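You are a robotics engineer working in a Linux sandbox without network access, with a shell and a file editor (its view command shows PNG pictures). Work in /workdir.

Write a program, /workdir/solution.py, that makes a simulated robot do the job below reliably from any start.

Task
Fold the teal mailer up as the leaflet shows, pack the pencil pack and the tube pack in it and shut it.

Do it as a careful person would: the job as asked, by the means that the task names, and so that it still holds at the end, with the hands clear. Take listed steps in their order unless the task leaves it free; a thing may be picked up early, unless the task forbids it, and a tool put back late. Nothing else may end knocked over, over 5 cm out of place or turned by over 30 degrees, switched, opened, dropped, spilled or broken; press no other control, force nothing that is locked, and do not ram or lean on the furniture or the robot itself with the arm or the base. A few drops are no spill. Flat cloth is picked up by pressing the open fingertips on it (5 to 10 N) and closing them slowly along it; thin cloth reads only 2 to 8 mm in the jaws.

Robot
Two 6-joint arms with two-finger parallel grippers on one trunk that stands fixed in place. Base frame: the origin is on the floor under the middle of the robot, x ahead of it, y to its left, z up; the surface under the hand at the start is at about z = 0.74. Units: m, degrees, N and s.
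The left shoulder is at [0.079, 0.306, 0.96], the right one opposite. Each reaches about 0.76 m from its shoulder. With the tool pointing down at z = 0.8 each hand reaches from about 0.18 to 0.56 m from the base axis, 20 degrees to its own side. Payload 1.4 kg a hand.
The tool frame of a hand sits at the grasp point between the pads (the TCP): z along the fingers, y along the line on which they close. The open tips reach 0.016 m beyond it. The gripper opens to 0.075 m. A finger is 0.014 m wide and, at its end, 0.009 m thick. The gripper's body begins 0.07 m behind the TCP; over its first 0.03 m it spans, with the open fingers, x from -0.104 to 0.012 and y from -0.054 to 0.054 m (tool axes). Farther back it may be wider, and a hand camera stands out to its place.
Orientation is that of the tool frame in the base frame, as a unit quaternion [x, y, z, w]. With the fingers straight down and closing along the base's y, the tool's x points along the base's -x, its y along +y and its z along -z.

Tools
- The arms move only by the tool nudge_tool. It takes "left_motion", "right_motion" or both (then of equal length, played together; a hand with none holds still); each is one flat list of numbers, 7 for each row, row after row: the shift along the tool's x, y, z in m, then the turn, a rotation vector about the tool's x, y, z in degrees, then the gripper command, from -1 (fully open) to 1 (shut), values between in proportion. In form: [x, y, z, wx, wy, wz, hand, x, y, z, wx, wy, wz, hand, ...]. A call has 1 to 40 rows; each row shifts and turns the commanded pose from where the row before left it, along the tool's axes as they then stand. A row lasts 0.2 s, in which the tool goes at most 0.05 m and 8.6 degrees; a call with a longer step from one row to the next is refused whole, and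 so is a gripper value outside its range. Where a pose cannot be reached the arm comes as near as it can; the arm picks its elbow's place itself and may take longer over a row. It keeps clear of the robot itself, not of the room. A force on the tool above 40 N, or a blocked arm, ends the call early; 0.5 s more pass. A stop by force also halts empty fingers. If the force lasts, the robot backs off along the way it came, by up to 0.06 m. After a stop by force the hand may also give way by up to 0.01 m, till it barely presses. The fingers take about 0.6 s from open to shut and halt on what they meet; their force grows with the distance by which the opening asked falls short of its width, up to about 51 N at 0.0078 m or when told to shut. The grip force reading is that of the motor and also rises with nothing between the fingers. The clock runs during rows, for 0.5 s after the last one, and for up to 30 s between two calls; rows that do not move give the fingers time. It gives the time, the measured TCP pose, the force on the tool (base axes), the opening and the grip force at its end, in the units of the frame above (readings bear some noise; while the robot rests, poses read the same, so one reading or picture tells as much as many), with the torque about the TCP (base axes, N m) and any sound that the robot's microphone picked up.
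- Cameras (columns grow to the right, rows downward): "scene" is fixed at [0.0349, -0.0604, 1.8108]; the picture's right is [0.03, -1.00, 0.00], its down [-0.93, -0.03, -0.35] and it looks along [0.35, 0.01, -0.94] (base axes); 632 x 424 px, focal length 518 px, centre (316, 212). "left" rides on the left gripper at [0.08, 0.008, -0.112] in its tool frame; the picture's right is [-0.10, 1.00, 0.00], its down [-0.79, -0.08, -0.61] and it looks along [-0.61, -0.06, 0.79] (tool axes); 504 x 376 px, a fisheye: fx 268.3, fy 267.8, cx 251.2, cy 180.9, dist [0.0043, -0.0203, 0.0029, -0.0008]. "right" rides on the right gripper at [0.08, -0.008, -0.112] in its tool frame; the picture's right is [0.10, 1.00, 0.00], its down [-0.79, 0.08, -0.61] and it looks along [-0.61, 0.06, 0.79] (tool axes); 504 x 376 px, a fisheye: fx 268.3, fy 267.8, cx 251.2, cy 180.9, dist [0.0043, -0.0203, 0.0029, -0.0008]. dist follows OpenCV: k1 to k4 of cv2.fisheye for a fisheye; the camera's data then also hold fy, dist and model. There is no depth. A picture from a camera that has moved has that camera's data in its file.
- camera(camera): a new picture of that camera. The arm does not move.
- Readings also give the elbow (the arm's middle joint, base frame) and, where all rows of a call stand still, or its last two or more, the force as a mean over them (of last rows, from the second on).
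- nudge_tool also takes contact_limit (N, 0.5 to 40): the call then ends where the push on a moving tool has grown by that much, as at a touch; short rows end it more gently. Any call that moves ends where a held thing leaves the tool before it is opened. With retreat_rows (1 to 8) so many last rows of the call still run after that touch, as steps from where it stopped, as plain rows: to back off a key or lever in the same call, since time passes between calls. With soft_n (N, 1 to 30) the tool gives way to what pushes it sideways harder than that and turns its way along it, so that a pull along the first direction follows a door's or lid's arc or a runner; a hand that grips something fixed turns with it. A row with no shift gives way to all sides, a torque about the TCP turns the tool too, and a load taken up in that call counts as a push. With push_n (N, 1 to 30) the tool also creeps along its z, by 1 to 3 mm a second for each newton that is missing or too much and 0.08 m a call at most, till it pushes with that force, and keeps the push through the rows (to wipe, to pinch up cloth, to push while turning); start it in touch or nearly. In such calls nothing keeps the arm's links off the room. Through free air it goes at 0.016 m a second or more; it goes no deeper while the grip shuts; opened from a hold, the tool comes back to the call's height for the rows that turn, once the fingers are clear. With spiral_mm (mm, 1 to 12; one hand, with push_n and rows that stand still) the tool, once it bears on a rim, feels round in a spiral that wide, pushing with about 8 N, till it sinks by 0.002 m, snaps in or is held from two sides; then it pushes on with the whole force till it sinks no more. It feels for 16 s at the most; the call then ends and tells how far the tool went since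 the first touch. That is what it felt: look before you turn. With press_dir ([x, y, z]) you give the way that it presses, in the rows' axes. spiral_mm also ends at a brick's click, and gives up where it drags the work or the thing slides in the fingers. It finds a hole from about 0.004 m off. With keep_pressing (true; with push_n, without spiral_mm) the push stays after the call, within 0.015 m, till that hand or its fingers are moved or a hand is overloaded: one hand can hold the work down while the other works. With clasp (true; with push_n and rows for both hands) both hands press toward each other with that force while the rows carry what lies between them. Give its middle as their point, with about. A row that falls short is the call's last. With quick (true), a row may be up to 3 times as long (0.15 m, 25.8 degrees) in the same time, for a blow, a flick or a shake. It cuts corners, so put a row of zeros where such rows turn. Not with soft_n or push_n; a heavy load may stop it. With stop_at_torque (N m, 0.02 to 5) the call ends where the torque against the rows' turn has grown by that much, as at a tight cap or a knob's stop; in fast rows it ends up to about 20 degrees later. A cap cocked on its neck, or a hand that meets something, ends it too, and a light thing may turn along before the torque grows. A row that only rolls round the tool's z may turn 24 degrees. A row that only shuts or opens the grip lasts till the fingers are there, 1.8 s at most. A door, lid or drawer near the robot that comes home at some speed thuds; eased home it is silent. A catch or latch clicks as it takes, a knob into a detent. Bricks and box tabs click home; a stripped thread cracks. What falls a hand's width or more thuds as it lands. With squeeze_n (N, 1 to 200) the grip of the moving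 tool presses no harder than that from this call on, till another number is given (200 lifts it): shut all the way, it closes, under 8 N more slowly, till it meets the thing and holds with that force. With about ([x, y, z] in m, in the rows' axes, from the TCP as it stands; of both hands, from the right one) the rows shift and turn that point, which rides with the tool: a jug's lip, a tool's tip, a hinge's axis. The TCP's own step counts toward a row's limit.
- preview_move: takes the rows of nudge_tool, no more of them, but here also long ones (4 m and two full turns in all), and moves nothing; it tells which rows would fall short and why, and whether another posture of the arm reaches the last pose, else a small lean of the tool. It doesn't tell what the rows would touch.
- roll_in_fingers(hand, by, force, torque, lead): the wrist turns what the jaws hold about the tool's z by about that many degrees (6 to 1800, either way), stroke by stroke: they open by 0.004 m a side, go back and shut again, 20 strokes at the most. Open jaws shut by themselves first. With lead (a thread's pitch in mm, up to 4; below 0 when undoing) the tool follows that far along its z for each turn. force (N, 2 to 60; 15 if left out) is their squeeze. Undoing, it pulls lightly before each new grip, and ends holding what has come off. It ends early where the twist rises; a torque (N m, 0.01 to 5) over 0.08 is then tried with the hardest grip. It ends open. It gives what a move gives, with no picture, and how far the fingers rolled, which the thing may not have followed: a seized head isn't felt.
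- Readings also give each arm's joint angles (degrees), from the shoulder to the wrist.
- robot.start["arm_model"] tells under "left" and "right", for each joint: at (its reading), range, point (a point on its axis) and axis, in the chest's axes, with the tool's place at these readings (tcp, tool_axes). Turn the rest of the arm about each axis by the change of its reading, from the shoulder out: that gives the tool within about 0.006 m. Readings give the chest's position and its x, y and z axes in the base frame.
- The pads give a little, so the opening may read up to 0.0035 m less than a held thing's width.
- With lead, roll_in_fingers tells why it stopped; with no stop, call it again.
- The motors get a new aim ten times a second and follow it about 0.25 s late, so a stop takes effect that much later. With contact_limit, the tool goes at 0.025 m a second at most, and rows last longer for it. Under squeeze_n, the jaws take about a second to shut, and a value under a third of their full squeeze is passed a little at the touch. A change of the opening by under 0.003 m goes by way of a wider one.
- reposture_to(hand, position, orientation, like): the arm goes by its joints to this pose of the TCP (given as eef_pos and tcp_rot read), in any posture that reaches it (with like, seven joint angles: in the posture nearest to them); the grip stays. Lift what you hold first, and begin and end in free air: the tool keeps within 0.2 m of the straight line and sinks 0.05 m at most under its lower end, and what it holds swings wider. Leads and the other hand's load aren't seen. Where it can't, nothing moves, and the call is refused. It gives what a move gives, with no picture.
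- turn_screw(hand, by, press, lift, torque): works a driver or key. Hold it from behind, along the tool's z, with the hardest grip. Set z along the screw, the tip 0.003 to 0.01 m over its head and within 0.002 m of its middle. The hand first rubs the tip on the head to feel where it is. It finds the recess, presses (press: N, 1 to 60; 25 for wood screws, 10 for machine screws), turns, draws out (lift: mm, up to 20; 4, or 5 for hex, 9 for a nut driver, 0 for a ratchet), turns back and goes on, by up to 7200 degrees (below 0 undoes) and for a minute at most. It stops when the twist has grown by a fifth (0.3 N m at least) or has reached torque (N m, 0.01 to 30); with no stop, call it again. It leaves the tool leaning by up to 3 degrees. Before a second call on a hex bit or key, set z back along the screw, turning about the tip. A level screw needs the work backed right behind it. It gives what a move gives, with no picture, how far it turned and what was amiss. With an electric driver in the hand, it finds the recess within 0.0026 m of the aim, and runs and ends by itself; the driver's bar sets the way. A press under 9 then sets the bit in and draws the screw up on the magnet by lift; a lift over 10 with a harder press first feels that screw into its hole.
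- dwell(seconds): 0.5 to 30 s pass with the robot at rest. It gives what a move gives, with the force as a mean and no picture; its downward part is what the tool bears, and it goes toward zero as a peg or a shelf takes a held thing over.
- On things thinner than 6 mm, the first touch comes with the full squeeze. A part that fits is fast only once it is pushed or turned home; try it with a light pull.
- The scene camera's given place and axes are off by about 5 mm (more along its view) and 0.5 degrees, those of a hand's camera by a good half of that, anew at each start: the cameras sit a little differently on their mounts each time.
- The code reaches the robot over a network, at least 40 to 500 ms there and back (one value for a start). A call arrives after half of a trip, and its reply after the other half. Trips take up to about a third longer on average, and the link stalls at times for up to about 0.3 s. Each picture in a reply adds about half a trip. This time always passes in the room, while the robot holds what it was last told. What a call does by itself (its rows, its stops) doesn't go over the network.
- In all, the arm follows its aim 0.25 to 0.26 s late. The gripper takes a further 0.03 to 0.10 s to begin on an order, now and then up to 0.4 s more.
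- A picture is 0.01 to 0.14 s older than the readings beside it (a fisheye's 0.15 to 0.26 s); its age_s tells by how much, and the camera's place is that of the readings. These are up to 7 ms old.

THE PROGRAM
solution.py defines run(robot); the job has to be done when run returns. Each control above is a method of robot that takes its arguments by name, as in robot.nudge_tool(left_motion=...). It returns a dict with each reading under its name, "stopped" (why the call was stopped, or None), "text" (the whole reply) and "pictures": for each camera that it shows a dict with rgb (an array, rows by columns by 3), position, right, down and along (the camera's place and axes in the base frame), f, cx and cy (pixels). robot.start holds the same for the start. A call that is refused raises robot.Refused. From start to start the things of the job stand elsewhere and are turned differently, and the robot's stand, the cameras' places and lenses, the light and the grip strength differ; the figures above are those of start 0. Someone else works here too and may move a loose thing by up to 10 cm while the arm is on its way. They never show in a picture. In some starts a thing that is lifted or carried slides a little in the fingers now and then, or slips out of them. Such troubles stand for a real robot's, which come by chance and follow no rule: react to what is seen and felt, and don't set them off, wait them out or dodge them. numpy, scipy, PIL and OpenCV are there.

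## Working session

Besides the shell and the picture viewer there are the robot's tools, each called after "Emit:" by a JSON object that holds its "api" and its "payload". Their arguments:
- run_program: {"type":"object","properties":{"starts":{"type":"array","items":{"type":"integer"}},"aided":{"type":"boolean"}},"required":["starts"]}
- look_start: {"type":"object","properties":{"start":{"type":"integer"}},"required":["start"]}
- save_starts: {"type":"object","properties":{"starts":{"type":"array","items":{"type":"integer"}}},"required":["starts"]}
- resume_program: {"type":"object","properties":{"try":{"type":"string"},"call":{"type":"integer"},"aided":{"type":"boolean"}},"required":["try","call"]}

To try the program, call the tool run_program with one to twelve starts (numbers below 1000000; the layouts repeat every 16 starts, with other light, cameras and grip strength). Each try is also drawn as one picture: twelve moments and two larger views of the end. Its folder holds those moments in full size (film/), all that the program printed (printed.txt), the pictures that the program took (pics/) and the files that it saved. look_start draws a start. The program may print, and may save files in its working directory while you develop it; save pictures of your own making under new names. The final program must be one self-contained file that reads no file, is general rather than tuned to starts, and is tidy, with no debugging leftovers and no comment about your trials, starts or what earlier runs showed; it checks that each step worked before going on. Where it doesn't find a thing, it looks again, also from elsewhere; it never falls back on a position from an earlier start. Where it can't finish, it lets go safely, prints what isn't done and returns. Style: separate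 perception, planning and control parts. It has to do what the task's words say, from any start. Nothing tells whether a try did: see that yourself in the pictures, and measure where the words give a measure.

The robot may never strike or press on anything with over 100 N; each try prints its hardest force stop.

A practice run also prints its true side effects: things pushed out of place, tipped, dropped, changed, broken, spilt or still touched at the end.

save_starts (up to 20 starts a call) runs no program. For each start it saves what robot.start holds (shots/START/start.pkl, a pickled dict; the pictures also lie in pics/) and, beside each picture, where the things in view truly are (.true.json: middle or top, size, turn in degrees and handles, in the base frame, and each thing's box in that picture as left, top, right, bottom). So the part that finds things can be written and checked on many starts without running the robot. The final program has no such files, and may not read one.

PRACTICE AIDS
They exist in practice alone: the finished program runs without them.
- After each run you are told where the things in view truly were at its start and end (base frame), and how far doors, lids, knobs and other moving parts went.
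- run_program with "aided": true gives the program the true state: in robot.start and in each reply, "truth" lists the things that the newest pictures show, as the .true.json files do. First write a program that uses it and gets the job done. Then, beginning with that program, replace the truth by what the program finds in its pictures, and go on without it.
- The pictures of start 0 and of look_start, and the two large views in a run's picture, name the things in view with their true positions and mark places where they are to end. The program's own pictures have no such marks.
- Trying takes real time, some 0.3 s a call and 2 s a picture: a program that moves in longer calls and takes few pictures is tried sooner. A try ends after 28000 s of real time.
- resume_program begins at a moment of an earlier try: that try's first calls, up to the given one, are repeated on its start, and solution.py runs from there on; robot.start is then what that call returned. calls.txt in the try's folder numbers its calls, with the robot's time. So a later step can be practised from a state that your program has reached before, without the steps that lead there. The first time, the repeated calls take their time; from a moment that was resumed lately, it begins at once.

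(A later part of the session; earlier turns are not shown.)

```bash
cd /workdir; cat src/b4_plans.py src/c_control.py
```

```text
from b3_strokes import *

HOME = np.eye(4)
DEPTH = 18


class Stations:
    """Where the mailer lies for each part of the work; for side 1 the right hand folds the long walls."""

    def __init__(self, room, side):
        def ahead(wish, clearance, support=0.08):
            return min(max(wish, room.edge + support), room.foot - clearance)

        self.side = side
        self.front = table_pose(ahead(0.36, 0.225), -0.10 * side, -90 - 85 * side)
        self.back = table_pose(ahead(0.38, 0.225), -0.03 * side, -90 - 90 * side)
        self.sides = table_pose(ahead(0.375, 0.22, 0.066), 0, -90)
        self.lid = table_pose(ahead(0.395, 0.22), 0.025, -100)


def apart(A, B):
    """The distance and the turn between two poses on the table."""
    return np.linalg.norm(A[:2, 3] - B[:2, 3]), abs(wrap(yaw_of(A) - yaw_of(B)))


def slide(M, goal, shape, room):
    """Poses along the table from M to the goal that keep a mailer of this shape off the leaflet."""
    distance, degrees = apart(M, goal)
    count, poses = max(int(distance / 0.03), int(degrees / 10)) + 1, []
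    for t in np.arange(1, count + 1) / count:
        S = table_pose(*(M[:2, 3] * (1 - t) + goal[:2, 3] * t), yaw_of(M) + t * wrap(yaw_of(goal) - yaw_of(M)))
        beyond = (shape @ S[0, :3] - 0.8 * shape[:, 2]).max() + S[0, 3] - room.foot + 0.012
        poses.append(shifted(S, -EX * max(beyond, 0)))
    return poses


class Hop:
    """One carry of the mailer by a flap, which is first pinched up if it lies flat."""

    def __init__(self, pinch, handle, standing, angle, path, margin):
        self.pinch, self.handle, self.standing, self.angle, self.path, self.margin = pinch, handle, standing, angle, path, margin


class Porter:
    """Plans how the mailer is carried to a goal by its flaps, in one hop or by way of a second hold."""

    PLACES = {"front": (-60, -30, 30, 60), "tuck": (-35, 0, 35), "front ear+": (-8,), "front ear-": (8,),
              "wing+": (-12,), "wing-": (12,)}
    COST = {"front": 0.0, "tuck": 0.4, "front ear": 0.6, "wing": 1.5}

    def __init__(self, belief, room):
        self.room, self.ways = room, {}
        self.places = self.PLACES if belief.angle("back") < 12 else {"front": (-30, 30)}
        self.angles = {name: belief.angle(name) for name in self.places}
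        self.shape = apply(inverse(belief.place()), belief.points())
        self.handles = {name: [Handle(name, hand, sense, along, pitch) for hand in HANDS for sense in (1, -1)
                               for along in self.places[name] for pitch in (-20, 0, 20)] for name in self.angles}

    def margin(self, handle, M, make, *settings):
        key = (handle, make.__name__, settings)
        if key not in self.ways:
            ways = make(HOME, *settings)
            self.ways[key] = sum(ways.values(), []) if isinstance(ways, dict) else ways if isinstance(ways, list) else [ways]
        return least_comfort(handle.hand, self.ways[key], M)

    def pinch(self, name, M):
        """The best handle for pinching a flap up with both fingers over the table, and its margin."""
        def margin(handle):
            tips = apply(M @ handle.frame, np.array([[handle.root, 0, 0], [handle.length + 14, 0, 0]]) * MM)[:, 0]
            support = min(tips.min() - self.room.edge, self.room.foot - 0.02 - tips.max()) / MM
            least = support if support < 0 else min(support, self.margin(handle, M, handle.pinch_ways))
            return min(least, 10 + least / 100) if handle.pitch else least

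        return max(((margin(handle), handle) for handle in self.handles[name]), key=lambda option: option[0])

    def holds(self, name, angle, M):
        """The ways to get hold of a flap at M, as hops that go nowhere yet."""
        margin, pinch = self.pinch(name, M) if angle < Handle.STANDING else (90, None)
        hops = []
        for standing in (True, False)[:1 + (name != "front" and angle < Handle.STANDING)]:
            lifted = angle >= (Handle.STANDING if standing else Handle.LOW)
            if lifted or margin > 0:
                entry = round(angle) if lifted else 42 if standing else 25
                hops += [Hop(None if lifted else pinch, handle, standing, held, [],
                             min(90 if lifted else margin, self.margin(handle, M, handle.entry, entry, DEPTH, standing)))
                         for handle in self.handles[name] if standing or not handle.pitch for held in (62, 88)[standing:]]
        return [hop for hop in hops if hop.margin > 0]

    def along(self, hop, path):
        margin = hop.margin
        for M in path[::-2]:
            margin = min(margin, self.margin(hop.handle, M, hop.handle.held, hop.angle, DEPTH))
            if margin < 0:
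                break
        return Hop(hop.pinch, hop.handle, hop.standing, hop.angle, path, margin)

    def cost(self, hop, onward=90):
        margin = min(hop.margin, onward)
        strain = 0.3 * (hop.handle.name != "front" and hop.angle > 62) + abs(hop.handle.pitch) / 200
        return self.COST[hop.handle.name.strip("+-")] + strain + 8 / min(margin - 1, 25) if margin > 2 else np.inf

    def stopovers(self, M, goal):
        turn_by = wrap(yaw_of(goal) - yaw_of(M))
        for yaw in yaw_of(M) + np.sign(turn_by) * np.arange(0, abs(turn_by) + 1, 15):
            for x in (0.35, 0.39, 0.43, 0.47):
                for y in (-0.15, -0.075, 0, 0.075, 0.15):
                    path = slide(M, table_pose(x, y, yaw), self.shape, self.room)
                    points = apply(path[-1], self.shape)[:, 0]
                    if points.mean() > self.room.edge + 0.05 and points.min() > 0.12:
                        yield path

    def plan(self, M, goals):
        """The cheapest first hop, and the goal that it leads to."""
        holds = [hop for name, angle in self.angles.items() for hop in self.holds(name, angle, M)]
        options = []
        for goal in goals:
            path = slide(M, goal, self.shape, self.room)
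            hops = [self.along(hop, path) for hop in holds]
            options += [(self.cost(hop) + (hop.handle.name != "front"), hop, goal) for hop in hops if hop.handle.name == "front"]
        if min((option[0] for option in options), default=np.inf) > 1.3:
            for goal in goals:
                for path in self.stopovers(M, goal):
                    hops = [hop for hop in (self.along(hop, path) for hop in holds) if hop.margin > 2]
                    rest = slide(path[-1], goal, self.shape, self.room)
                    for by_front in {hop.handle.name == "front" for hop in hops}:
                        second = self.holds("front", 45 if by_front else self.angles["front"], path[-1])
                        onward = max((self.along(hop, rest).margin for hop in second), default=0)
                        further = 0 if onward > 2 else 3 + apart(path[-1], goal)[1] / 30
                        options += [(1 + further + len(path) / 100 + self.cost(hop, 90 if further else onward), hop, goal)
                                    for hop in hops if (hop.handle.name == "front") == by_front]
        for cost, hop, goal in sorted(options, key=lambda option: option[0]):
            if cost < np.inf and self.clear(hop, M):
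                return hop, goal
        raise Setback("no hand can carry the mailer from where it lies")

    def clear(self, hop, M):
        leaflet = self.room.leaflet_points()
        ways = hop.handle.entry(M, 45 if hop.standing else 25, DEPTH, hop.standing)["near"]
        ways += [hop.handle.held(S, hop.angle, DEPTH) for S in hop.path] + (hop.pinch.pinch_ways(M) if hop.pinch else [])
        return all(thing_gap(way.T, way.opening, leaflet) > 0.01 for way in ways)


def working_area(M, path, stations, room):
    """Points on the table that the mailer and the fingers will pass over."""
    flat = mailer_points(HOME, np.zeros(len(PANELS) - 1))[::3]
    cross = np.vstack([flat[abs(flat[:, 1]) < 0.06], cuboid((-245, 245), (-30, 0, 30), (0,))])
    poses = [M] + path + slide(path[-1], stations.front, flat, room) + slide(stations.front, stations.back, flat, room)
    areas = [apply(S, flat) for S in poses] + [apply(stations.back, cuboid((-40, 0, 40), (300,), (0,)))]
    return np.vstack(areas + [apply(S, cross) for S in slide(stations.back, stations.sides, cross, room)])[:, :2]


def distance_to(area, pack, P):
    return cKDTree(area).query(pack.points(P)[:, :2])[0].min()


def parking_places(pack, P, area, room):
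    """Places on the pack's side of the table, clear of the area and handy for its hand, the best first."""
    side = np.sign(P[1, 3]) or 1
    taken = np.vstack([area, room.points(but=pack)[:, :2]])
    places = [table_pose(x, y * side, yaw) for x in np.arange(max(room.edge + 0.08, 0.34), 0.56, 0.04)
              for y in (0.26, 0.31, 0.36, 0.41, 0.46) for yaw in (0, 45, 90, 135)]
    tree = cKDTree(taken)

    def merit(Q):
        gap = tree.query(pack.points(Q)[:, :2])[0].min()
        return 8 * min(gap, 0.06) - np.hypot(Q[0, 3] - 0.42, abs(Q[1, 3]) - 0.33)

    return sorted(places, key=merit, reverse=True)[:12]


def in_mailer(P):
    return abs(P[0, 3]) < 0.07 and abs(P[1, 3]) < 0.045


def berthed(pack, P):
    """Whether a pack, given in the mailer's frame, leaves room for the wings and the tuck flap."""
    u, v, _ = pack.points(P).T / MM
    return -64 < u.min() and u.max() < 70 and -27 < v.min() and v.max() < 45


class Transfer:
    """A hand's pose in a pack's frame before and after the jaws shut, and its pose where it sets the pack down."""

    def __init__(self, hand, pick, grip, place, margin):
        self.hand, self.pick, self.grip, self.place, self.margin = hand, pick, grip, place, margin


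def plan_transfer(pack, P, places, points, opening, awkward=False):
    """The best way to move a pack to one of the places; awkward grips, askew or off its middle, only if allowed."""
    def margin(hand, T, width):
        least = min(comfort(hand, Way(T)), comfort(hand, Way(shifted(T, UP * 0.07))), 25)
        return least if least < 3 else min(least, 2 * thing_gap(T, width, points) / MM)

    options = []
    for hand, roll, pitch, skew, along in itertools.product(
            HANDS, (0, 180), (-25, -10, 0, 10, 25), (0, -15, 15, -30, 30)[:1 + 4 * awkward], (0, -0.25, 0.25)[:1 + 2 * awkward]):
        R = aim(0, 0, roll) @ turn(EY, pitch)
        grip = pose([along * pack.size[0], 0, 0.006 + 0.007 * sind(abs(pitch))] - R[:, 2] * TIP, R)
        pick = pose(R=turn(UP, skew)) @ grip
        first = margin(hand, P @ pick, opening)
        strain = abs(pitch) / 10 + abs(skew) / 3 + 16 * abs(along)
        for rank, half_turn in itertools.product(range(len(places) if first > 3 else 0), (0, 180)):
            place = places[rank] @ pose(R=turn(UP, half_turn)) @ grip
            if KINEMATICS[hand].margin(place) > 3:
                options.append((first - strain - rank / 2, Transfer(hand, pick, grip, place, first)))
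    best, best_score = None, -np.inf
    for bound, transfer in sorted(options, key=lambda option: -option[0]):
        if bound < best_score:
            break
        second = margin(transfer.hand, transfer.place, pack.size[1] + 0.008)
        score = bound - max(transfer.margin - second, 0)
        if second > 3 and score > best_score:
            best, best_score = transfer, score
    return best
from b4_plans import *
# ======================================================================================
# Control
# ======================================================================================


def need(condition, otherwise):
    if not condition:
        raise Setback(otherwise)


class Arm:
    """What one arm was told and what it read, and how both differ from where the tool truly is."""

    def __init__(self, hand, belief, reply):
        self.hand, self.belief, self.kinematics = hand, belief, KINEMATICS[hand]
        self.local, self.drift = np.zeros(6), np.zeros(6)
        self.take(reply)
        self.told, self.way, self.astray = self.read, Way(self.pose, self.width), False

    def take(self, reply):
        self.read = pose(reply[self.hand + "_eef_pos"], Rotation.from_quat(reply[self.hand + "_tcp_rot"]).as_matrix())
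        q = self.kinematics.solve(self.read)
        self.q = np.radians(np.delete(reply[self.hand + "_joint angles"], 2)) if q is None else q
        self.width, self.posture = reply[self.hand + "_gripper_width"], reply[self.hand + "_joint angles"]
        self.force = np.array(reply[self.hand + "_force"])

    def restart(self):
        """After a stop the command lies only roughly where the arm is."""
        self.told, self.way, self.astray = self.read, Way(self.pose, self.way.opening), True

    @property
    def offsets(self):
        return self.belief.x[Belief.JOINTS[self.hand]]

    @property
    def holding(self):
        return self.width > max(self.way.opening, 0) + 0.7 * MM and self.way.opening < 10 * MM

    @property
    def pose(self):
        return nudged(self.kinematics.forward(self.q + self.offsets), self.local)

    def joints_for(self, T):
        q = self.kinematics.solve(nudged(T, -self.local))
        need(q is not None and (Kinematics.LOW < q - self.offsets).all() and (q - self.offsets < Kinematics.HIGH).all(),
             f"the {self.hand} hand cannot reach {np.round(T[:3, 3], 3)}")
        return q - self.offsets

    def rows(self, ways, shift, degrees, hold):
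        """Commanded poses and grips along the ways, led on for the joints' friction and give."""
        path, last = [], self.way
        for way in ways:
            way.opening = last.opening if way.opening is None else way.opening
            count = max(steps(last.T, way.T, shift, degrees), int(np.linalg.norm(way.force - last.force) / 5) + 1)
            path += [last.toward(way, (i + 1) / count) for i in range(count)]
            last = way
        joints = [self.joints_for(way.T) for way in [self.way] + path]
        rows, told = [], self.told
        for way, before, q in zip(path, joints, joints[1:]):
            reversal = np.radians(1.5 if np.linalg.norm(way.force) > 15 else 0.1)
            self.drift = np.clip(self.drift + (q - before) / reversal, -1, 1)
            give = self.kinematics.jacobian(q).T @ way.wrench() / STIFFNESS
            target = self.kinematics.forward(q + SAG + STICTION * self.drift + give)
            count = steps(told, target, 0.049, 8.5)
            grip = float(np.clip(1 - 2 * way.opening / OPEN, -1, 1))
            rows += [(between(told, target, (i + 1) / count), grip) for i in range(count)]
            told = target
        self.way = last
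        return rows + rows[-1:] * hold


class Rig:
    """The robot's two arms and three cameras, with what is known about the mailer and the room."""

    def __init__(self, robot):
        self.robot, self.belief, self.room = robot, Belief(), Room()
        self.random, self.clicks = np.random.default_rng(0), 0
        self.arms = {hand: Arm(hand, self.belief, robot.start) for hand in HANDS}
        self.mounts = {hand: find_mount(Picture(robot.start["pictures"][hand]), hand) for hand in HANDS}

    @property
    def M(self):
        return self.belief.place()

    def move(self, hand, ways, shift=0.04, degrees=8, hold=0, **options):
        self.move_together({hand: ways}, shift, degrees, hold, **options)

    def move_together(self, ways, shift=0.04, degrees=8, hold=0, **options):
        """Move hands along their ways in steps no longer than shift and degrees, then hold for some rows."""
        rows = {hand: self.arms[hand].rows(way if isinstance(way, list) else [way], shift, degrees, hold)
                for hand, way in ways.items()}
        length = max(map(len, rows.values()))
        for first in range(0, length, 40):
            motions, told = {}, {hand: self.arms[hand].told for hand in rows}
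            for hand, path in rows.items():
                numbers = motions[hand + "_motion"] = []
                for T, grip in (path + path[-1:] * (length - len(path)))[first:first + 40]:
                    step, told[hand] = inverse(told[hand]) @ T, T
                    numbers += [round(float(n), 6) for n in (*step[:3, 3], *np.degrees(log_rot(step[:3, :3])), grip)]
            reply = self._call(self.robot.nudge_tool, **motions, **options)
            for hand in rows:
                self.arms[hand].told = told[hand]
            self._take(reply)

    def _take(self, reply):
        trouble = reply["stopped"]
        self.clicks += "click" in str(reply.get("heard"))
        for hand, arm in self.arms.items():
            arm.take(reply)
            short = [reply[key] for key in reply if key.startswith(hand) and "out of reach" in key]
            if reply["stopped"] or short:
                arm.restart()
                trouble = trouble or f"the {hand} hand fell short: {short[0]}"
        if trouble:
            raise (Slip if "left the tool" in trouble else Setback)(trouble)

    def route(self, hand, goal, but=None):
        arm = self.arms[hand]
        goal.opening = arm.way.opening if goal.opening is None else goal.opening
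        return route(hand, arm.way, goal, np.vstack([self.belief.points(), self.room.points(but)]), self.arms[OTHER[hand]].pose)

    def go(self, hand, goal, but=None, **options):
        """Move a hand through free air, unless it is there already."""
        way = self.arms[hand].way
        if steps(way.T, goal.T, 0.012, 3) > 1 or way.opening != goal.opening:
            self.move(hand, self.route(hand, goal, but), **options)

    def view(self, camera):
        picture = Picture(self.robot.camera(camera=camera)["pictures"][camera])
        arms = {hand: (arm.q, arm.width) for hand, arm in self.arms.items()}
        return View(picture, arms, *((camera, self.mounts[camera]) if camera in HANDS else ()))

    def sighting(self, view):
        return Sighting(self.belief, view, self.room)

    def learn(self, view):
        return self.adopt(track(self.belief, view, self.room, self.random), view)

    def adopt(self, fit, view):
        """Update the belief from a fit, if it shows the mailer; the arms' ways keep meaning the poses they are in."""
        if fit.sound:
            before = {hand: arm.pose for hand, arm in self.arms.items()}
            self.belief.x, self.belief.P = fit.x, fit.P
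            if view.hand:
                self.arms[view.hand].local = fit.x[Belief.LOCAL].copy()
            for hand, arm in self.arms.items():
                arm.way.T = arm.pose @ inverse(before[hand]) @ arm.way.T
        return fit.sound

    def look(self, camera):
        self.belief.disturb(2 * MM, 1)
        return self.learn(self.view(camera))

    def choose(self, hand, *guesses):
        """Look, and believe whichever of these guesses at some creases explains the picture best."""
        view, fits = self.view(hand), []
        for angles in guesses:
            belief = copy.deepcopy(self.belief)
            for name, degrees in angles.items():
                belief.expect_angle(name, degrees, 3)
            fits.append(Sighting(belief, view, self.room).fit(self.random))
        best = max(fits, key=lambda fit: fit.merit)
        need(self.adopt(best, view), f"the {hand} hand's camera does not find the mailer")

    def expect(self, spread, angles):
        for name, degrees in angles.items():
            self.belief.expect_angle(name, degrees, spread)

    def approach(self, hand, ways_at, but=None, **options):
        """Go to the ways that belong to the mailer's place and look from there; follow if it lies elsewhere."""
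        for _ in range(3):
            first, *further = ways_at(self.M)
            if self.arms[hand].astray:
                self.move(hand, self.route(hand, first, but), **options)
                self._anchor(hand)
            self.move(hand, self.route(hand, first, but) + further, **options)
            need(self.look(hand) or self.arms[OTHER[hand]].holding, f"the {hand} hand's camera does not find the mailer")
            if steps(self.arms[hand].way.T, ways_at(self.M)[-1].T, 0.018, 9) == 1:
                return self.M
        raise Setback("the mailer does not keep still")

    def let_go(self, hand, opening=0.03, back=0.08, up=0.0):
        """Take the force off, open the jaws and draw back along the fingers."""
        arm = self.arms[hand]
        here = Way(arm.pose, arm.way.opening)
        options = [backed(Way(here.T, opening), back * t, up * t + 0.04 * rise) for t in (1, 0.6, 0.3) for rise in (0, 1)]
        away = next((way for way in options if comfort(hand, way) > 3), Way(here.T, opening))
        self.move(hand, [here] + [Way(here.T, opening) for _ in range(3)] + [away], shift=0.02, squeeze_n=200)

    def retire(self, *hands, spot=()):
        """Bring free hands to their perches."""
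        goals = {hand: perch(hand, *spot) for hand in hands or HANDS}
        ways = {hand: self.route(hand, goal) for hand, goal in goals.items() if steps(self.arms[hand].way.T, goal.T, 0.03, 8) > 1}
        if ways:
            self.move_together(ways, squeeze_n=200)
        for hand in goals:
            self._anchor(hand)

    def _anchor(self, hand):
        """After a stop, name the commanded pose outright, so that the rows that follow count from a known place."""
        arm = self.arms[hand]
        if not arm.astray:
            return
        position, orientation = arm.told[:3, 3].tolist(), Rotation.from_matrix(arm.told[:3, :3]).as_quat().tolist()
        self._take(self._call(self.robot.reposture_to, hand=arm.hand, position=position, orientation=orientation, like=list(arm.posture)))
        arm.astray = False

    def _call(self, control, **arguments):
        try:
            return control(**arguments)
        except self.robot.Refused as refusal:
            raise Setback(str(refusal)) from refusal
```

```bash
cd /workdir; cat src/d_skills.py
```

```text
from c_control import *


class Flaps:
    """Pinching up, clamping and bending the flaps of the blank, and carrying it by them."""

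    def __init__(self, rig):
        self.rig = rig

    def pinch(self, handle, enough):
        """Tip a flap up, stroke after stroke, till it rests at this angle or more."""
        for _ in range(7):
            M = self.rig.approach(handle.hand, lambda M: [handle.pinching(M, handle.root, w) for w in (60, 22)], squeeze_n=200)
            if self.rig.belief.angle(handle.name) >= enough:
                return
            self.tip_up(handle, M)
        raise Setback(f"the {handle.name} flap does not come up")

    def tip_up(self, handle, M):
        """One finger holds the flap's root down while the other tips its edge up, for as long as the edge stays on it."""
        rig, hand, arm, press = self.rig, handle.hand, self.rig.arms[handle.hand], handle.PRESS
        angle = rig.belief.angle(handle.name)
        rig.move(hand, handle.pinching(M, handle.root, 10), shift=0.004)
        x = handle.root - 0.7 * (handle.where(M, arm.pose, handle.HEEL)[0] - handle.root)
        rig.move(hand, handle.pinching(M, x, 3, press=1), shift=0.002)
        x = handle.where(M, arm.pose, handle.HEEL)[0]
        rig.move(hand, handle.pinching(M, x, 1, press=0.85 * press))
        flex = handle.where(M, arm.pose, handle.HEEL) - (x, 1)

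        def on_heel(*keys):
            heel = -(arm.width / 2 + FINGER) / MM
            x, w = handle.where(M, arm.pose, heel) - flex
            return [handle.pinching(M, x, w + up, lift, share * press, heel, opening) for lift, share, opening, up in keys]

        rig.expect(20, {handle.name: angle + 12})
        with contextlib.suppress(Slip):
            rig.move(hand, handle.pinching(M, x, 1, 0, 0.85 * press, handle.HEEL + 2.5, handle.length - 4), hold=4, squeeze_n=11)
            rig.move(hand, on_heel((0.2, 1, handle.length - 14, 0)), degrees=0.9 if angle < 8 else 3)
            rig.move(hand, on_heel(*((t, 1.05 - 0.2 * t, handle.length - 14, 0) for t in np.arange(2, 7) / 6)), degrees=2.6)
        ways = on_heel((1, 0.4 * (not arm.astray), 75, 0), (1, 0, 75, 2), (0.85, 0, 75, 24), (0.1, 0, 75, 69))
        rig.move(hand, ways[0], hold=2, squeeze_n=200)
        rig.move(hand, ways[1:], shift=0.02)
        rig.belief.disturb(4 * MM, 2)

    def clamp(self, handle, standing, depth=DEPTH):
        """Close the jaws on a lifted flap; gives the angle at which they hold it."""
        rig, hand = self.rig, handle.hand

        def entry(M):
            return handle.entry(M, max(rig.belief.angle(handle.name), 20), depth, standing)

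        ways = entry(rig.approach(hand, lambda M: entry(M)["near"], squeeze_n=200))
        need(rig.belief.angle(handle.name) > (30 if standing else 15), f"the {handle.name} flap lies too low to be clamped")
        rig.expect(20, {handle.name: 45})
        rig.move(hand, ways["astride"], shift=0.012 if standing else 0.008)
        rig.move(hand, ways["close"], 0.006, 4, 1)
        self.check_clamp(handle)
        return 88 if standing else 62

    def check_clamp(self, handle):
        need(0.7 * MM < self.rig.arms[handle.hand].width < 5.5 * MM, f"the {handle.name} flap is not in the jaws")

    def bend(self, handle, M, start, end, depth=DEPTH):
        angles = np.linspace(start, end, int(abs(end - start) / 8) + 2)[1:]
        self.rig.move(handle.hand, [handle.held(M, a, depth, press=1 + 3 * (a > 125)) for a in angles], degrees=7)

    def carry(self, handle, path, angle, depth=DEPTH):
        self.rig.belief.expect_place(path[len(path) // 2], 0.06, 25)
        self.rig.move(handle.hand, [handle.held(M, angle, depth, up=2) for M in path], 0.03, 7)
        self.check_clamp(handle)
        self.rig.belief.expect_place(path[-1], 7 * MM, 3.5)

    def release(self, handle, M, angle, rest, depth=DEPTH):
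        """Ease the flap back toward its rest as far as the arm can follow, and let it go."""
        rig, hand = self.rig, handle.hand
        eased = next((a for a in np.arange(max(rest + 8, 45), angle, 5)
                      if least_comfort(hand, [handle.held(M, a, d) for d in (depth, -30)]) > 8), angle)
        self.bend(handle, M, angle, eased, depth)
        rig.move(hand, handle.held(M, eased, depth, 30), hold=2)
        rig.move(hand, next((way for way in (handle.held(M, eased, d, 30) for d in (-30, -15)) if comfort(hand, way) > 3),
                            handle.held(M, eased, -5, 30)), shift=0.02)
        rig.expect(8, {handle.name: rest})
        rig.belief.disturb((eased - rest) * 0.3 * MM, 2)

    def hop(self, hop):
        rig, handle = self.rig, hop.handle
        if hop.pinch:
            self.pinch(hop.pinch, handle.STANDING if hop.standing else handle.LOW)
            if hop.pinch.hand != handle.hand:
                rig.retire(hop.pinch.hand)
        before = rig.belief.angle(handle.name)
        angle = self.clamp(handle, hop.standing)
        M, shape = rig.M, apply(inverse(rig.M), rig.belief.points())
        if hop.angle != angle:
            self.bend(handle, M, angle, hop.angle)
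        path = slide(M, hop.path[-1], shape, rig.room)
        self.carry(handle, path, hop.angle)
        self.release(handle, path[-1], hop.angle, max(before, rest_angle(hop.angle)))

    def crease_front(self, stations):
        """Bend the front wall far over, so that it stays up, and bring the blank to the next station."""
        rig, side = self.rig, stations.side
        handle, depth = Handle("front", HAND_AT[side], -side, -30 * side), 15
        angle = self.clamp(handle, True, depth)
        M = rig.M
        rig.expect(20, {"front": 70})
        self.bend(handle, M, angle, 154, depth)
        self.bend(handle, M, 154, 88, depth)
        path = slide(M, stations.back, apply(inverse(M), rig.belief.points()), rig.room)
        self.carry(handle, path, 88, depth)
        self.release(handle, path[-1], 88, 78, depth)
        rig.expect(5, {name: min(rig.belief.angle(name), 12) for name in ("front ear+", "front ear-")})

    def crease_back(self, side):
        """With the floor held down, pull the back wall up by the tuck and push it far over by the lid."""
        rig, hand, holder = self.rig, HAND_AT[side], HAND_AT[-side]
        flat = rig.belief.angle("back") < 12
        if flat and rig.belief.angle("tuck") < Handle.LOW:
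            margin, handle = Porter(rig.belief, rig.room).pinch("tuck", rig.M)
            need(margin > 2, "the tuck flap is out of reach")
            rig.retire(OTHER[handle.hand])
            self.pinch(handle, Handle.LOW)
        rig.retire(hand)
        M = rig.approach(holder, lambda M: [floor_hold(M, side, up) for up in (90, 40)])
        rig.move(holder, floor_hold(M, side, 2, 1), shift=0.008)
        rig.move(holder, floor_hold(M, side, 0, 20))
        rig.expect(8, {"front": min(rig.belief.angle("front"), 70)})
        handle = Handle("back", hand, side, 0, -10)

        def plan(M):
            return back_wall_ways(M, handle, *(rig.belief.angle(name) for name in ("back", "lid", "tuck")))

        if flat:
            self.clamp(Handle("tuck", hand, side, 0, -10), False)
            ways = plan(rig.M)
            rig.expect(25, {"back": 45, "lid": -15, "tuck": 20})
            rig.move(hand, ways["pull"] + ways["lower"])
            self.check_clamp(handle)
            rig.move(hand, ways["open"], hold=2)
        else:
            ways = plan(rig.approach(hand, lambda M: plan(M)["near"], squeeze_n=200))
            rig.expect(25, {"back": 60, "lid": -20, "tuck": 15})
        rig.move(hand, ways["slide"], shift=0.015)
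        rig.move(hand, ways["clamp"], hold=3)
        self.check_clamp(handle)
        rig.expect(20, {"back ear+": -25, "back ear-": -25})
        rig.move(hand, ways["fold"], shift=0.015)
        rig.move(holder, [floor_hold(M, side, up, 0, out) for up, out in ((0, 0), (47, 22), (72, 42), (110, 115))], shift=0.02)
        for way in ways["crease"]:
            rig.move(hand, way, hold=1)
        rig.move(hand, ways["stand"], shift=0.015)
        rig.move(hand, ways["free"], hold=2)
        rig.move(hand, ways["leave"], shift=0.02)
        rig.expect(6, {"back": 86, "lid": -42, "tuck": 11})
        rig.expect(12, {"back ear+": -40, "back ear-": -40})
        rig.belief.disturb(4 * MM, 2)


class Sides:
    """Turning the ears in and rolling the side walls over them."""

    def __init__(self, rig):
        self.rig = rig

    def hold_front(self, side, u, w, lean):
        rig, hand = self.rig, HAND_AT[side]
        M = rig.approach(hand, lambda M: [front_hold(M, side, u, 85, lean, 35, rig.belief.angle("front"))], squeeze_n=200)
        rig.move(hand, [front_hold(M, side, u, 45, lean, 35, rig.belief.angle("front")), front_hold(M, side, u, w, lean, 35)], shift=0.015)
        rig.move(hand, front_hold(M, side, u, w, lean), hold=3)
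        need(0.7 * MM < rig.arms[hand].width < 5.5 * MM, "the front wall is not in the jaws")
        rig.expect(3, {"front": 89})

    def hold_wall(self, side):
        rig, hand = self.rig, HAND_AT[side]
        M = rig.approach(hand, lambda M: [wall_hold(M, side, 30, 65)], squeeze_n=200)
        rig.move(hand, wall_hold(M, side, 30, -6), shift=0.015)
        rig.move(hand, wall_hold(M, side, 7.5, -6), hold=3)
        need(6 * MM < rig.arms[hand].width < 13 * MM, "the side wall is not in the jaws")

    def pin(self, side, station, press):
        """Slide the held mailer to a station and press it on the table there."""
        rig, hand = self.rig, HAND_AT[side]
        T = station @ inverse(rig.M) @ rig.arms[hand].way.T
        rig.move(hand, [Way(T), Way(T, force=-press * UP)], 0.012, 4)
        rig.belief.expect_place(station, 6 * MM, 3)

    def turn_ears(self, side):
        """Sweep both ears in, and again each one that does not stay there."""
        rig, hand = self.rig, HAND_AT[side]
        ears = {wall: wall + " ear" + TAG[side] for wall in ("back", "front")}
        for stroke in range(8):
            wall = next((wall for wall, ear in ears.items() if rig.belief.angle(ear) < (80 if stroke < 5 else 74)), None)
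            if wall is None:
                return
            ways = ear_ways(rig.approach(hand, lambda M: ear_ways(M, side, wall)["above"]), side, wall)
            rig.expect(6, {name: rig.belief.angle(name) for name in ("back", "lid", *ears.values())})
            rig.expect(35, {ears[wall]: 65})
            for part, shift in (("behind", 0.015), ("hook", 0.012), ("sweep", 0.010), ("leave", 0.015)):
                rig.move(hand, ways[part], shift)
            rig.look(hand)
        raise Setback("the ears do not stay turned in")

    def stand_back_wall(self, side):
        """Take the back ear and set its wall square."""
        rig, hand = self.rig, HAND_AT[side]
        M = rig.approach(hand, lambda M: [ear_grip(M, side, rig.belief.angle("back"), 34, 45)])
        wall = rig.belief.angle("back")
        rig.move(hand, [ear_grip(M, side, wall, 34), ear_grip(M, side, wall, 0)], shift=0.012, hold=2)
        rig.move(hand, ear_grip(M, side, 93, 0, press=3), degrees=3)
        rig.move(hand, [ear_grip(M, side, 90, 0), ear_grip(M, side, 90, 30)], hold=2)
        rig.move(hand, ear_grip(M, side, 90, 30, 45), shift=0.02)
        rig.expect(3, {"back": 87})

    def roll_wall(self, side, last):
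        """The holder tips the box so that a fingertip gets under the side flap, which is then rolled over the ears."""
        rig, hand, holder = self.rig, HAND_AT[side], HAND_AT[-side]
        creases = [name + TAG[side] for name in ("outer", "top", "inner")]
        M = rig.approach(hand, lambda M: [side_tip(M, side, 240, 60)])
        hold, curl = inverse(M) @ rig.arms[holder].way.T, rig.belief.angle(creases[2])
        rig.move(hand, side_tip(M, side, 228, 14), shift=0.015)
        rig.move(holder, [Way(M @ hold), Way(tilted(M, side, 9) @ hold)], degrees=3)
        rig.move(hand, [side_tip(M, side, 196, 15), side_tip(M, side, 190, 22)], shift=0.012)
        rig.move(holder, [Way(M @ hold), Way(M @ hold, force=-10 * UP)], degrees=3)
        rig.expect(30, dict.fromkeys(creases, 45))
        ways = [side_way(M, side, key, curl) for key in SIDE_KEYS]
        rig.move(hand, ways[:4], 0.012, 4)
        rig.move(hand, ways[4:6], 0.008, 4)
        if last:
            rig.let_go(holder)
            rig.retire(holder)
        rig.move(hand, ways[6:-2], 0.012, 4)
        rig.move(hand, Way(ways[-2].T, 0), 0.012, 4, 5, squeeze_n=22)
        rig.move(hand, Way(ways[-1].T, 0, -3 * UP), degrees=3, hold=3, squeeze_n=8)
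        need(6 * MM < rig.arms[hand].width < 13 * MM, "the side wall is not doubled up in the jaws")
        rig.move(hand, wall_hold(M, side, 8.2), hold=3, squeeze_n=200)
        rig.move(hand, wall_hold(M, side, 8.2, -10, 14), shift=0.003, hold=1)
        rig.expect(1.5, {creases[0]: 90})
        rig.expect(4, {creases[1]: 76, creases[2]: 103})
        rig.expect(2, {wall + " ear" + TAG[side]: 90 for wall in ("front", "back")})
        rig.belief.disturb(4 * MM, 3)
        rig.let_go(hand)

    def stands(self, side):
        """Look whether a rolled side wall has stayed shut or has sprung open."""
        rig, hand = self.rig, HAND_AT[side]
        creases = [name + TAG[side] for name in ("outer", "top", "inner")]
        rig.move(hand, rig.route(hand, ridge_way(rig.M, side, 115)))
        rig.choose(hand, dict(zip(creases, (90, 86, 94))), dict(zip(creases, (50, 38, 66))))
        return rig.belief.angle(creases[0]) > 75

    def press_ridge(self, side):
        """Press on a side wall till its tab clicks into the floor."""
        rig, hand, clicks = self.rig, HAND_AT[side], self.rig.clicks
        rig.move(hand, ridge_way(rig.M, side, 66), shift=0.015)
        for press in (6, 13, 19):
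            rig.move(hand, ridge_way(rig.M, side, 62, press))
            if rig.clicks > clicks:
                break
        rig.move(hand, [ridge_way(rig.M, side, 64), ridge_way(rig.M, side, 115)], shift=0.015)


class Packs:
    """Picking the packs up and setting them down."""

    def __init__(self, rig):
        self.rig = rig

    def spot(self, pack, hand, expected, radius=0.16):
        """A pack's pose from a hand's camera, if it lies near the expected one."""
        rig = self.rig
        P, quality = find_pack(rig.sighting(rig.view(hand)), pack, rig.room, expected[2, 3], expected[:3, 3], radius)
        return P @ pose(R=turn(UP, 180 * (apart(P, expected)[1] > 90))) if quality > pack.clear else None

    def take(self, pack, P, plan, opening):
        """Lift a pack lying at P as planned; the plan is made again if a close look finds it elsewhere."""
        rig = self.rig
        for _ in range(3):
            transfer = plan(P)
            need(transfer, f"the {pack.name} cannot be gripped where it lies")
            hand, arm = transfer.hand, rig.arms[transfer.hand]
            rig.retire(OTHER[hand])
            rig.go(hand, Way(shifted(P @ transfer.pick, UP * 0.075), OPEN), squeeze_n=200)
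            expected, P = P, self.spot(pack, hand, P)
            rig.room.packs.pop(pack, None)
            if P is None:
                rig.room.empty.setdefault(pack, []).append(expected[:3, 3])
                raise Setback(f"the {pack.name} is no longer there")
            if apart(P, expected)[0] < 0.025 and apart(P, expected)[1] < 10:
                break
        else:
            raise Setback(f"the {pack.name} does not keep still")
        pick = P @ transfer.pick
        rig.move(hand, [Way(shifted(pick, UP * 0.04), opening), Way(shifted(pick, -UP * 0.006), force=-3 * UP)], shift=0.012)
        pick = shifted(pick, UP * np.clip(arm.pose[2, 3] - pick[2, 3] + 0.006, -0.008, 0.004))
        rig.move(hand, [Way(pick), Way(pick), Way(pick, 0)], hold=6, squeeze_n=30)
        self.check_grip(pack, hand)
        rig.move(hand, Way(shifted(pick, UP * 0.075)), shift=0.02)
        return transfer

    def put(self, pack, transfer, place):
        """Set the held pack down with the hand at this pose; gives the pack's pose."""
        rig, hand, arm = self.rig, transfer.hand, self.rig.arms[transfer.hand]
        self.check_grip(pack, hand)
        rig.move(hand, [Way(shifted(place, UP * up)) for up in (0.06, 0.012)] + [Way(place, force=-3 * UP)], shift=0.012)
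        self.check_grip(pack, hand)
        here, slack = arm.pose, pack.size[1] + 0.009
        rig.move(hand, [Way(here)] + [Way(here, slack) for _ in range(4)] + [Way(shifted(here, UP * 0.065)), Way(shifted(here, UP * 0.085), OPEN)],
                 shift=0.02, squeeze_n=200)
        Q = here @ inverse(transfer.grip)
        return pose([*Q[:2, 3], (place @ inverse(transfer.grip))[2, 3]], turn(UP, yaw_of(Q)))

    def set_aside(self, pack, P, plan):
        transfer = self.take(pack, P, plan, 0.07)
        self.rig.move(transfer.hand, self.rig.route(transfer.hand, Way(shifted(transfer.place, UP * 0.075))), shift=0.03)
        self.rig.room.packs[pack] = self.put(pack, transfer, transfer.place)

    def stow(self, pack, P, plan, opening):
        """Move a pack into the mailer, which is looked at again from just above, and see where it has come to lie."""
        rig, room = self.rig, self.rig.room
        transfer = self.take(pack, P, plan, opening)
        place = inverse(rig.M) @ transfer.place

        def above(M):
            room.packs[pack] = M @ shifted(place, UP * 0.085) @ inverse(transfer.grip)
            return [Way(M @ shifted(place, UP * 0.085))]

        try:
            M = rig.approach(transfer.hand, above, but=pack, shift=0.03)
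        finally:
            del room.packs[pack]
        expected = self.put(pack, transfer, M @ place)
        seen = self.spot(pack, transfer.hand, expected, 0.09)
        room.packed[pack] = inverse(M) @ (expected if seen is None else seen)

    def check_grip(self, pack, hand):
        need(abs(self.rig.arms[hand].width - pack.size[1] + 2 * MM) < 6 * MM, f"the {pack.name} is not in the jaws")


class Lid:
    """Standing the lid up, turning its wings and tuck flap in, and lowering it."""

    def __init__(self, rig):
        self.rig = rig

    def stand(self):
        rig = self.rig

        def ways(M):
            return raise_lid_ways(M, rig.belief.angle("back") + rig.belief.angle("lid"))

        way = ways(rig.approach("right", lambda M: [backed(ways(M)["astride"][0], 0.11)], squeeze_n=200))
        rig.expect(20, {"lid": -25})
        rig.move("right", way["astride"], shift=0.015)
        rig.move("right", way["raise"], 0.010, 5)
        rig.move("right", way["clamp"], hold=3)
        need(0.7 * MM < rig.arms["right"].width < 5.5 * MM, "the lid is not in the jaws")
        rig.move("right", way["hold"])
        rig.expect(3, {"back": 90, "lid": -1})
        rig.expect(6, {"tuck": 6})

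    def turn_wing(self, wing):
        rig, hand = self.rig, wing.hand
        ways = wing.ways(rig.approach(hand, lambda M: wing.ways(M)["above"]))
        rig.expect(35, {wing.name: 60})
        rig.move(hand, ways["behind"], shift=0.02)
        rig.move(hand, ways["turn"], shift=0.008)
        rig.move(hand, ways["roll"], shift=0.008)
        rig.move(hand, ways["clamp"], shift=0.008, hold=3)
        need(0.7 * MM < rig.arms[hand].width < 8 * MM, f"the {hand} wing and the lid are not in the jaws")
        rig.move(hand, ways["hold"])
        rig.expect(2, {wing.name: 172})
        rig.belief.disturb(3 * MM, 2)

    def leave_wing(self, wing):
        self.rig.move(wing.hand, wing.ways(self.rig.M)["leave"], shift=0.012)
        self.rig.expect(10, {wing.name: 96})

    def lower(self):
        """The left hand turns the lid while the right one keeps the tuck flap bent, till it is inside the front wall."""
        rig = self.rig
        M = rig.M
        rig.go("right", backed(tuck_way(M, 0, -15, 4), 0, 0.035))
        rig.expect(35, {"tuck": 50})
        rig.move("right", tuck_way(M, 0, -15, 4), shift=0.02)
        rig.move("right", [tuck_way(M, 0, *key) for key in TUCK_KEYS], shift=0.008)
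        rig.expect(35, {"lid": 30})
        for keys in STEER_KEYS:
            rig.move_together(dict(zip(HANDS, map(list, zip(*(steer_ways(M, *key) for key in keys))))), shift=0.02)

        def clamp(opening=0, p=LEFT_WING.clamp, force=(0, 0, 0)):
            return LEFT_WING.on_lid(M, p, 71, opening, force)

        rig.move_together({"left": clamp(force=(0, 0, 2)), "right": [tuck_way(M, 71, 100, -22, 28, 0), tuck_way(M, 71, 100, -22, 22, 0, 12),
                                                                   at(M, (0, -64, 120), aim(35, -15, 0))]}, shift=0.012)
        rig.move("right", [lid_top(M, -30, 112), lid_top(M, -32, 93, 2)], shift=0.008)
        rig.move("left", [clamp(8), clamp(8), clamp(12, (75, 68, 0)), clamp(12, (125, 95, -4))], shift=0.01)
        rig.expect(10, {LEFT_WING.name: 100})
        self.press_down(M)

    def press_down(self, M):
        rig = self.rig
        rig.move("right", [lid_top(M, -34, 80, 3), lid_top(M, -36, 65, 5)], shift=0.006)
        rig.move("right", lid_top(M, -36, 62, 7), shift=0.003)
        rig.move("right", [lid_top(M, -36, w) for w in (66, 80, 130)], shift=0.008)
        rig.expect(20, {"lid": 80})
        rig.expect(8, {"tuck": 88})
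        rig.belief.disturb(8 * MM, 5)
```

```bash
cd /workdir; cat src/e_job.py
```

```text
from d_skills import *
# ======================================================================================
# The job
# ======================================================================================


class Job:
    """The steps in their order. Each one looks at how things stand, so it can be begun again after a setback."""

    ATTEMPTS = 8

    def __init__(self, robot):
        self.rig = rig = Rig(robot)
        self.flaps, self.sides, self.packs, self.lid = Flaps(rig), Sides(rig), Packs(rig), Lid(rig)
        self.stations, self.standing, self.clicks, self.done = None, set(), 0, 0

    def steps(self):
        return [("find the things", self.find_things),
                ("stand the front wall", self.front_wall),
                ("stand the back wall", self.back_wall),
                ("fold the first side wall", lambda: self.side_wall(-self.stations.side)),
                ("fold the second side wall", lambda: self.side_wall(self.stations.side)),
                *((f"put the {pack.name} in", lambda pack=pack: self.put_in(pack)) for pack in PACKS),
                ("shut the lid", self.shut)]

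    def run(self):
        steps_ = self.steps()
        while self.done < len(steps_) and self.attempt(*steps_[self.done]):
            self.done += 1
        self.withdraw()
        if self.done < len(steps_):
            print("Not done: " + "; ".join(name for name, _ in steps_[self.done:]))

    def attempt(self, name, step):
        for attempt in range(self.ATTEMPTS):
            try:
                if attempt:
                    self.withdraw()
                    self.rig.belief.disturb(0.02, 8)
                    self.survey()
                step()
                return True
            except Exception as setback:
                print(f"Setback while trying to {name}: {setback}")
        return False

    def withdraw(self):
        """Let go of everything and bring both hands to their perches, as far as they can get there."""
        rig = self.rig
        for hand, arm in rig.arms.items():
            arm.way = Way(arm.pose, arm.way.opening)
            opening = min(arm.width + (0.05 if 6 * MM < arm.width < 30 * MM else 0.024), OPEN)
            for _ in range(2 * (arm.pose[2, 3] < TABLE + 0.21)):
                with contextlib.suppress(Setback):
                    rig.let_go(hand, opening, 0.07, 0.02)
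                    break
        for hand in HANDS * 2:
            with contextlib.suppress(Setback):
                rig.retire(hand)

    def survey(self):
        """Look at the mailer with the hands out of the way."""
        for spot in PERCHES:
            self.rig.retire(spot=spot)
            if any([self.rig.look(hand) for hand in HANDS]):
                return
        raise Setback("the mailer is not to be seen")

    def find_things(self):
        rig, belief = self.rig, self.rig.belief
        for spot in PERCHES:
            rig.retire(spot=spot)
            views = [rig.view(camera) for camera in ("scene", *HANDS)]
            found = sorted(((*locate_mailer(rig.sighting(view)), view) for view in views), key=lambda option: -option[1])
            if found[0][1] > 0.35:
                break
        belief.expect_place(found[0][0], 0.02, 5)
        rig.room.chart([rig.sighting(found[0][2])])
        views = [view for _, _, view in found if rig.learn(view)]
        need(views, "the mailer is not to be seen")
        rig.room.leaflet = np.zeros((0, 2))
        rig.room.chart([rig.sighting(view) for view in views])
        for pack in PACKS:
            self.find(pack, views)

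    def find(self, pack, views=()):
        """Where a pack lies on the table, looking from one place after another till it is seen clearly."""
        rig = self.rig

        def more_views():
            yield from views
            for spot in PERCHES[bool(views):]:
                rig.retire(spot=spot)
                yield from (rig.view(camera) for camera in ("scene", *HANDS))

        if pack not in rig.room.packs:
            best, quality = None, pack.clear
            for view in more_views():
                best, quality = max((best, quality), find_pack(rig.sighting(view), pack, rig.room), key=lambda option: option[1])
                if quality > pack.clear + 0.16:
                    break
            need(best is not None, f"the {pack.name} is not to be seen")
            rig.room.packs[pack] = best
        return rig.room.packs[pack]

    def park(self, pack, area):
        rig = self.rig

        def plan(P):
            places, points = parking_places(pack, P, area, rig.room), np.vstack([rig.belief.points(), rig.room.points(pack)])
            return plan_transfer(pack, P, places, points, 0.07) or plan_transfer(pack, P, places, points, 0.07, True)

        self.packs.set_aside(pack, self.find(pack), plan)

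    def clear_the_way(self, hop):
        """Set aside the packs that the mailer would run into."""
        area = working_area(self.rig.M, hop.path, self.stations, self.rig.room)
        for pack in PACKS:
            if distance_to(area, pack, self.find(pack)) < 0.02:
                self.park(pack, area)

    def bring(self, station, shift=0.035, degrees=9):
        """Carry the mailer to a station, with its front wall up far enough to be taken from above."""
        rig = self.rig
        for _ in range(6):
            if self.stations and rig.belief.angle("front") >= Handle.STANDING:
                distance, angle = apart(rig.M, getattr(self.stations, station))
                if distance < shift and angle < degrees:
                    return
            choices = [self.stations] if self.stations else [Stations(rig.room, side) for side in (1, -1)]
            goals = [getattr(stations, station) for stations in choices]
            hop, goal = Porter(rig.belief, rig.room).plan(rig.M, goals)
            self.stations = next(stations for stations, option in zip(choices, goals) if option is goal)
            if station == "front":
                self.clear_the_way(hop)
            rig.retire(OTHER[(hop.pinch or hop.handle).hand])
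            self.flaps.hop(hop)
        raise Setback("the mailer does not get to its working place")

    def front_wall(self):
        if self.rig.belief.angle("front") < 64:
            self.bring("front")
            self.rig.retire(HAND_AT[-self.stations.side])
            self.flaps.crease_front(self.stations)
            need(self.rig.look(HAND_AT[-self.stations.side]) or self.rig.look("scene"), "the mailer is not to be seen")
        need(self.rig.belief.angle("front") >= 64, "the front wall does not stay up")

    def back_wall(self):
        if self.rig.belief.angle("back") < 74:
            self.bring("back")
            self.flaps.crease_back(self.stations.side)
            self.survey()
        need(self.rig.belief.angle("back") >= 74, "the back wall does not stay up")

    def side_wall(self, side):
        """Turn the ears in, roll the side flap over them, and press it till it clicks home."""
        rig, sides, last = self.rig, self.sides, -side in self.standing
        if rig.belief.angle("outer" + TAG[side]) < 80:
            self.bring("sides", 0.06, 15)
            rig.retire(HAND_AT[side])
            sides.hold_wall(-side) if last else sides.hold_front(-side, 58, 9, 25)
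            sides.pin(-side, self.stations.sides, 10)
            if rig.belief.angle("outer" + TAG[side]) < 25:
                sides.turn_ears(side)
            if not last:
                sides.stand_back_wall(side)
            self.clicks = rig.clicks
            sides.roll_wall(side, last)
        for attempt in range(3):
            need(sides.stands(side), "the side wall has sprung open")
            if attempt and rig.clicks > self.clicks:
                break
            sides.press_ridge(side)
        self.standing.add(side)
        if not last and rig.arms[HAND_AT[-side]].way.opening < 10 * MM:
            rig.let_go(HAND_AT[-side])

    def put_in(self, pack):
        """Bring a pack to its berth, and again if it lies in the way of the lid's flaps."""
        rig, room = self.rig, self.rig.room
        for attempt in range(4):
            if pack not in room.packed and in_mailer(inverse(rig.M) @ self.find(pack)):
                P = inverse(rig.M) @ room.packs.pop(pack)
                room.packed[pack] = shifted(P, UP * (pack.berth[2] - P[2, 3]))
            inside = pack in room.packed
            if inside and (berthed(pack, room.packed[pack]) or attempt > 1):
                return
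            P, opening = (rig.M @ room.packed[pack], pack.size[1] + 0.016) if inside else (room.packs[pack], 0.07)

            def plan(P):
                return plan_transfer(pack, P, [rig.M @ pose(pack.berth)], np.vstack([rig.belief.points(), room.leaflet_points()]), opening)

            if plan(P):
                room.packed.pop(pack, None)
                self.packs.stow(pack, P, plan, opening)
            elif inside:
                return
            else:
                self.park(pack, rig.belief.points()[:, :2])
        need(pack in room.packed, f"the {pack.name} cannot be brought into the mailer")

    def shut(self):
        rig, lid = self.rig, self.lid
        if rig.belief.angle("lid") < 83:
            rig.retire("right")
            self.sides.hold_front(-1, 38, 22, 20)
            self.sides.pin(-1, self.stations.lid, 8)
            lid.stand()
            rig.let_go("left")
            lid.turn_wing(LEFT_WING)
            rig.let_go("right", 0.024, 0.11)
            lid.turn_wing(RIGHT_WING)
            lid.leave_wing(RIGHT_WING)
            lid.lower()
            self.survey()
        need(rig.belief.angle("lid") >= 83, "the lid does not stay shut")


def run(robot):
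    Job(robot).run()
```

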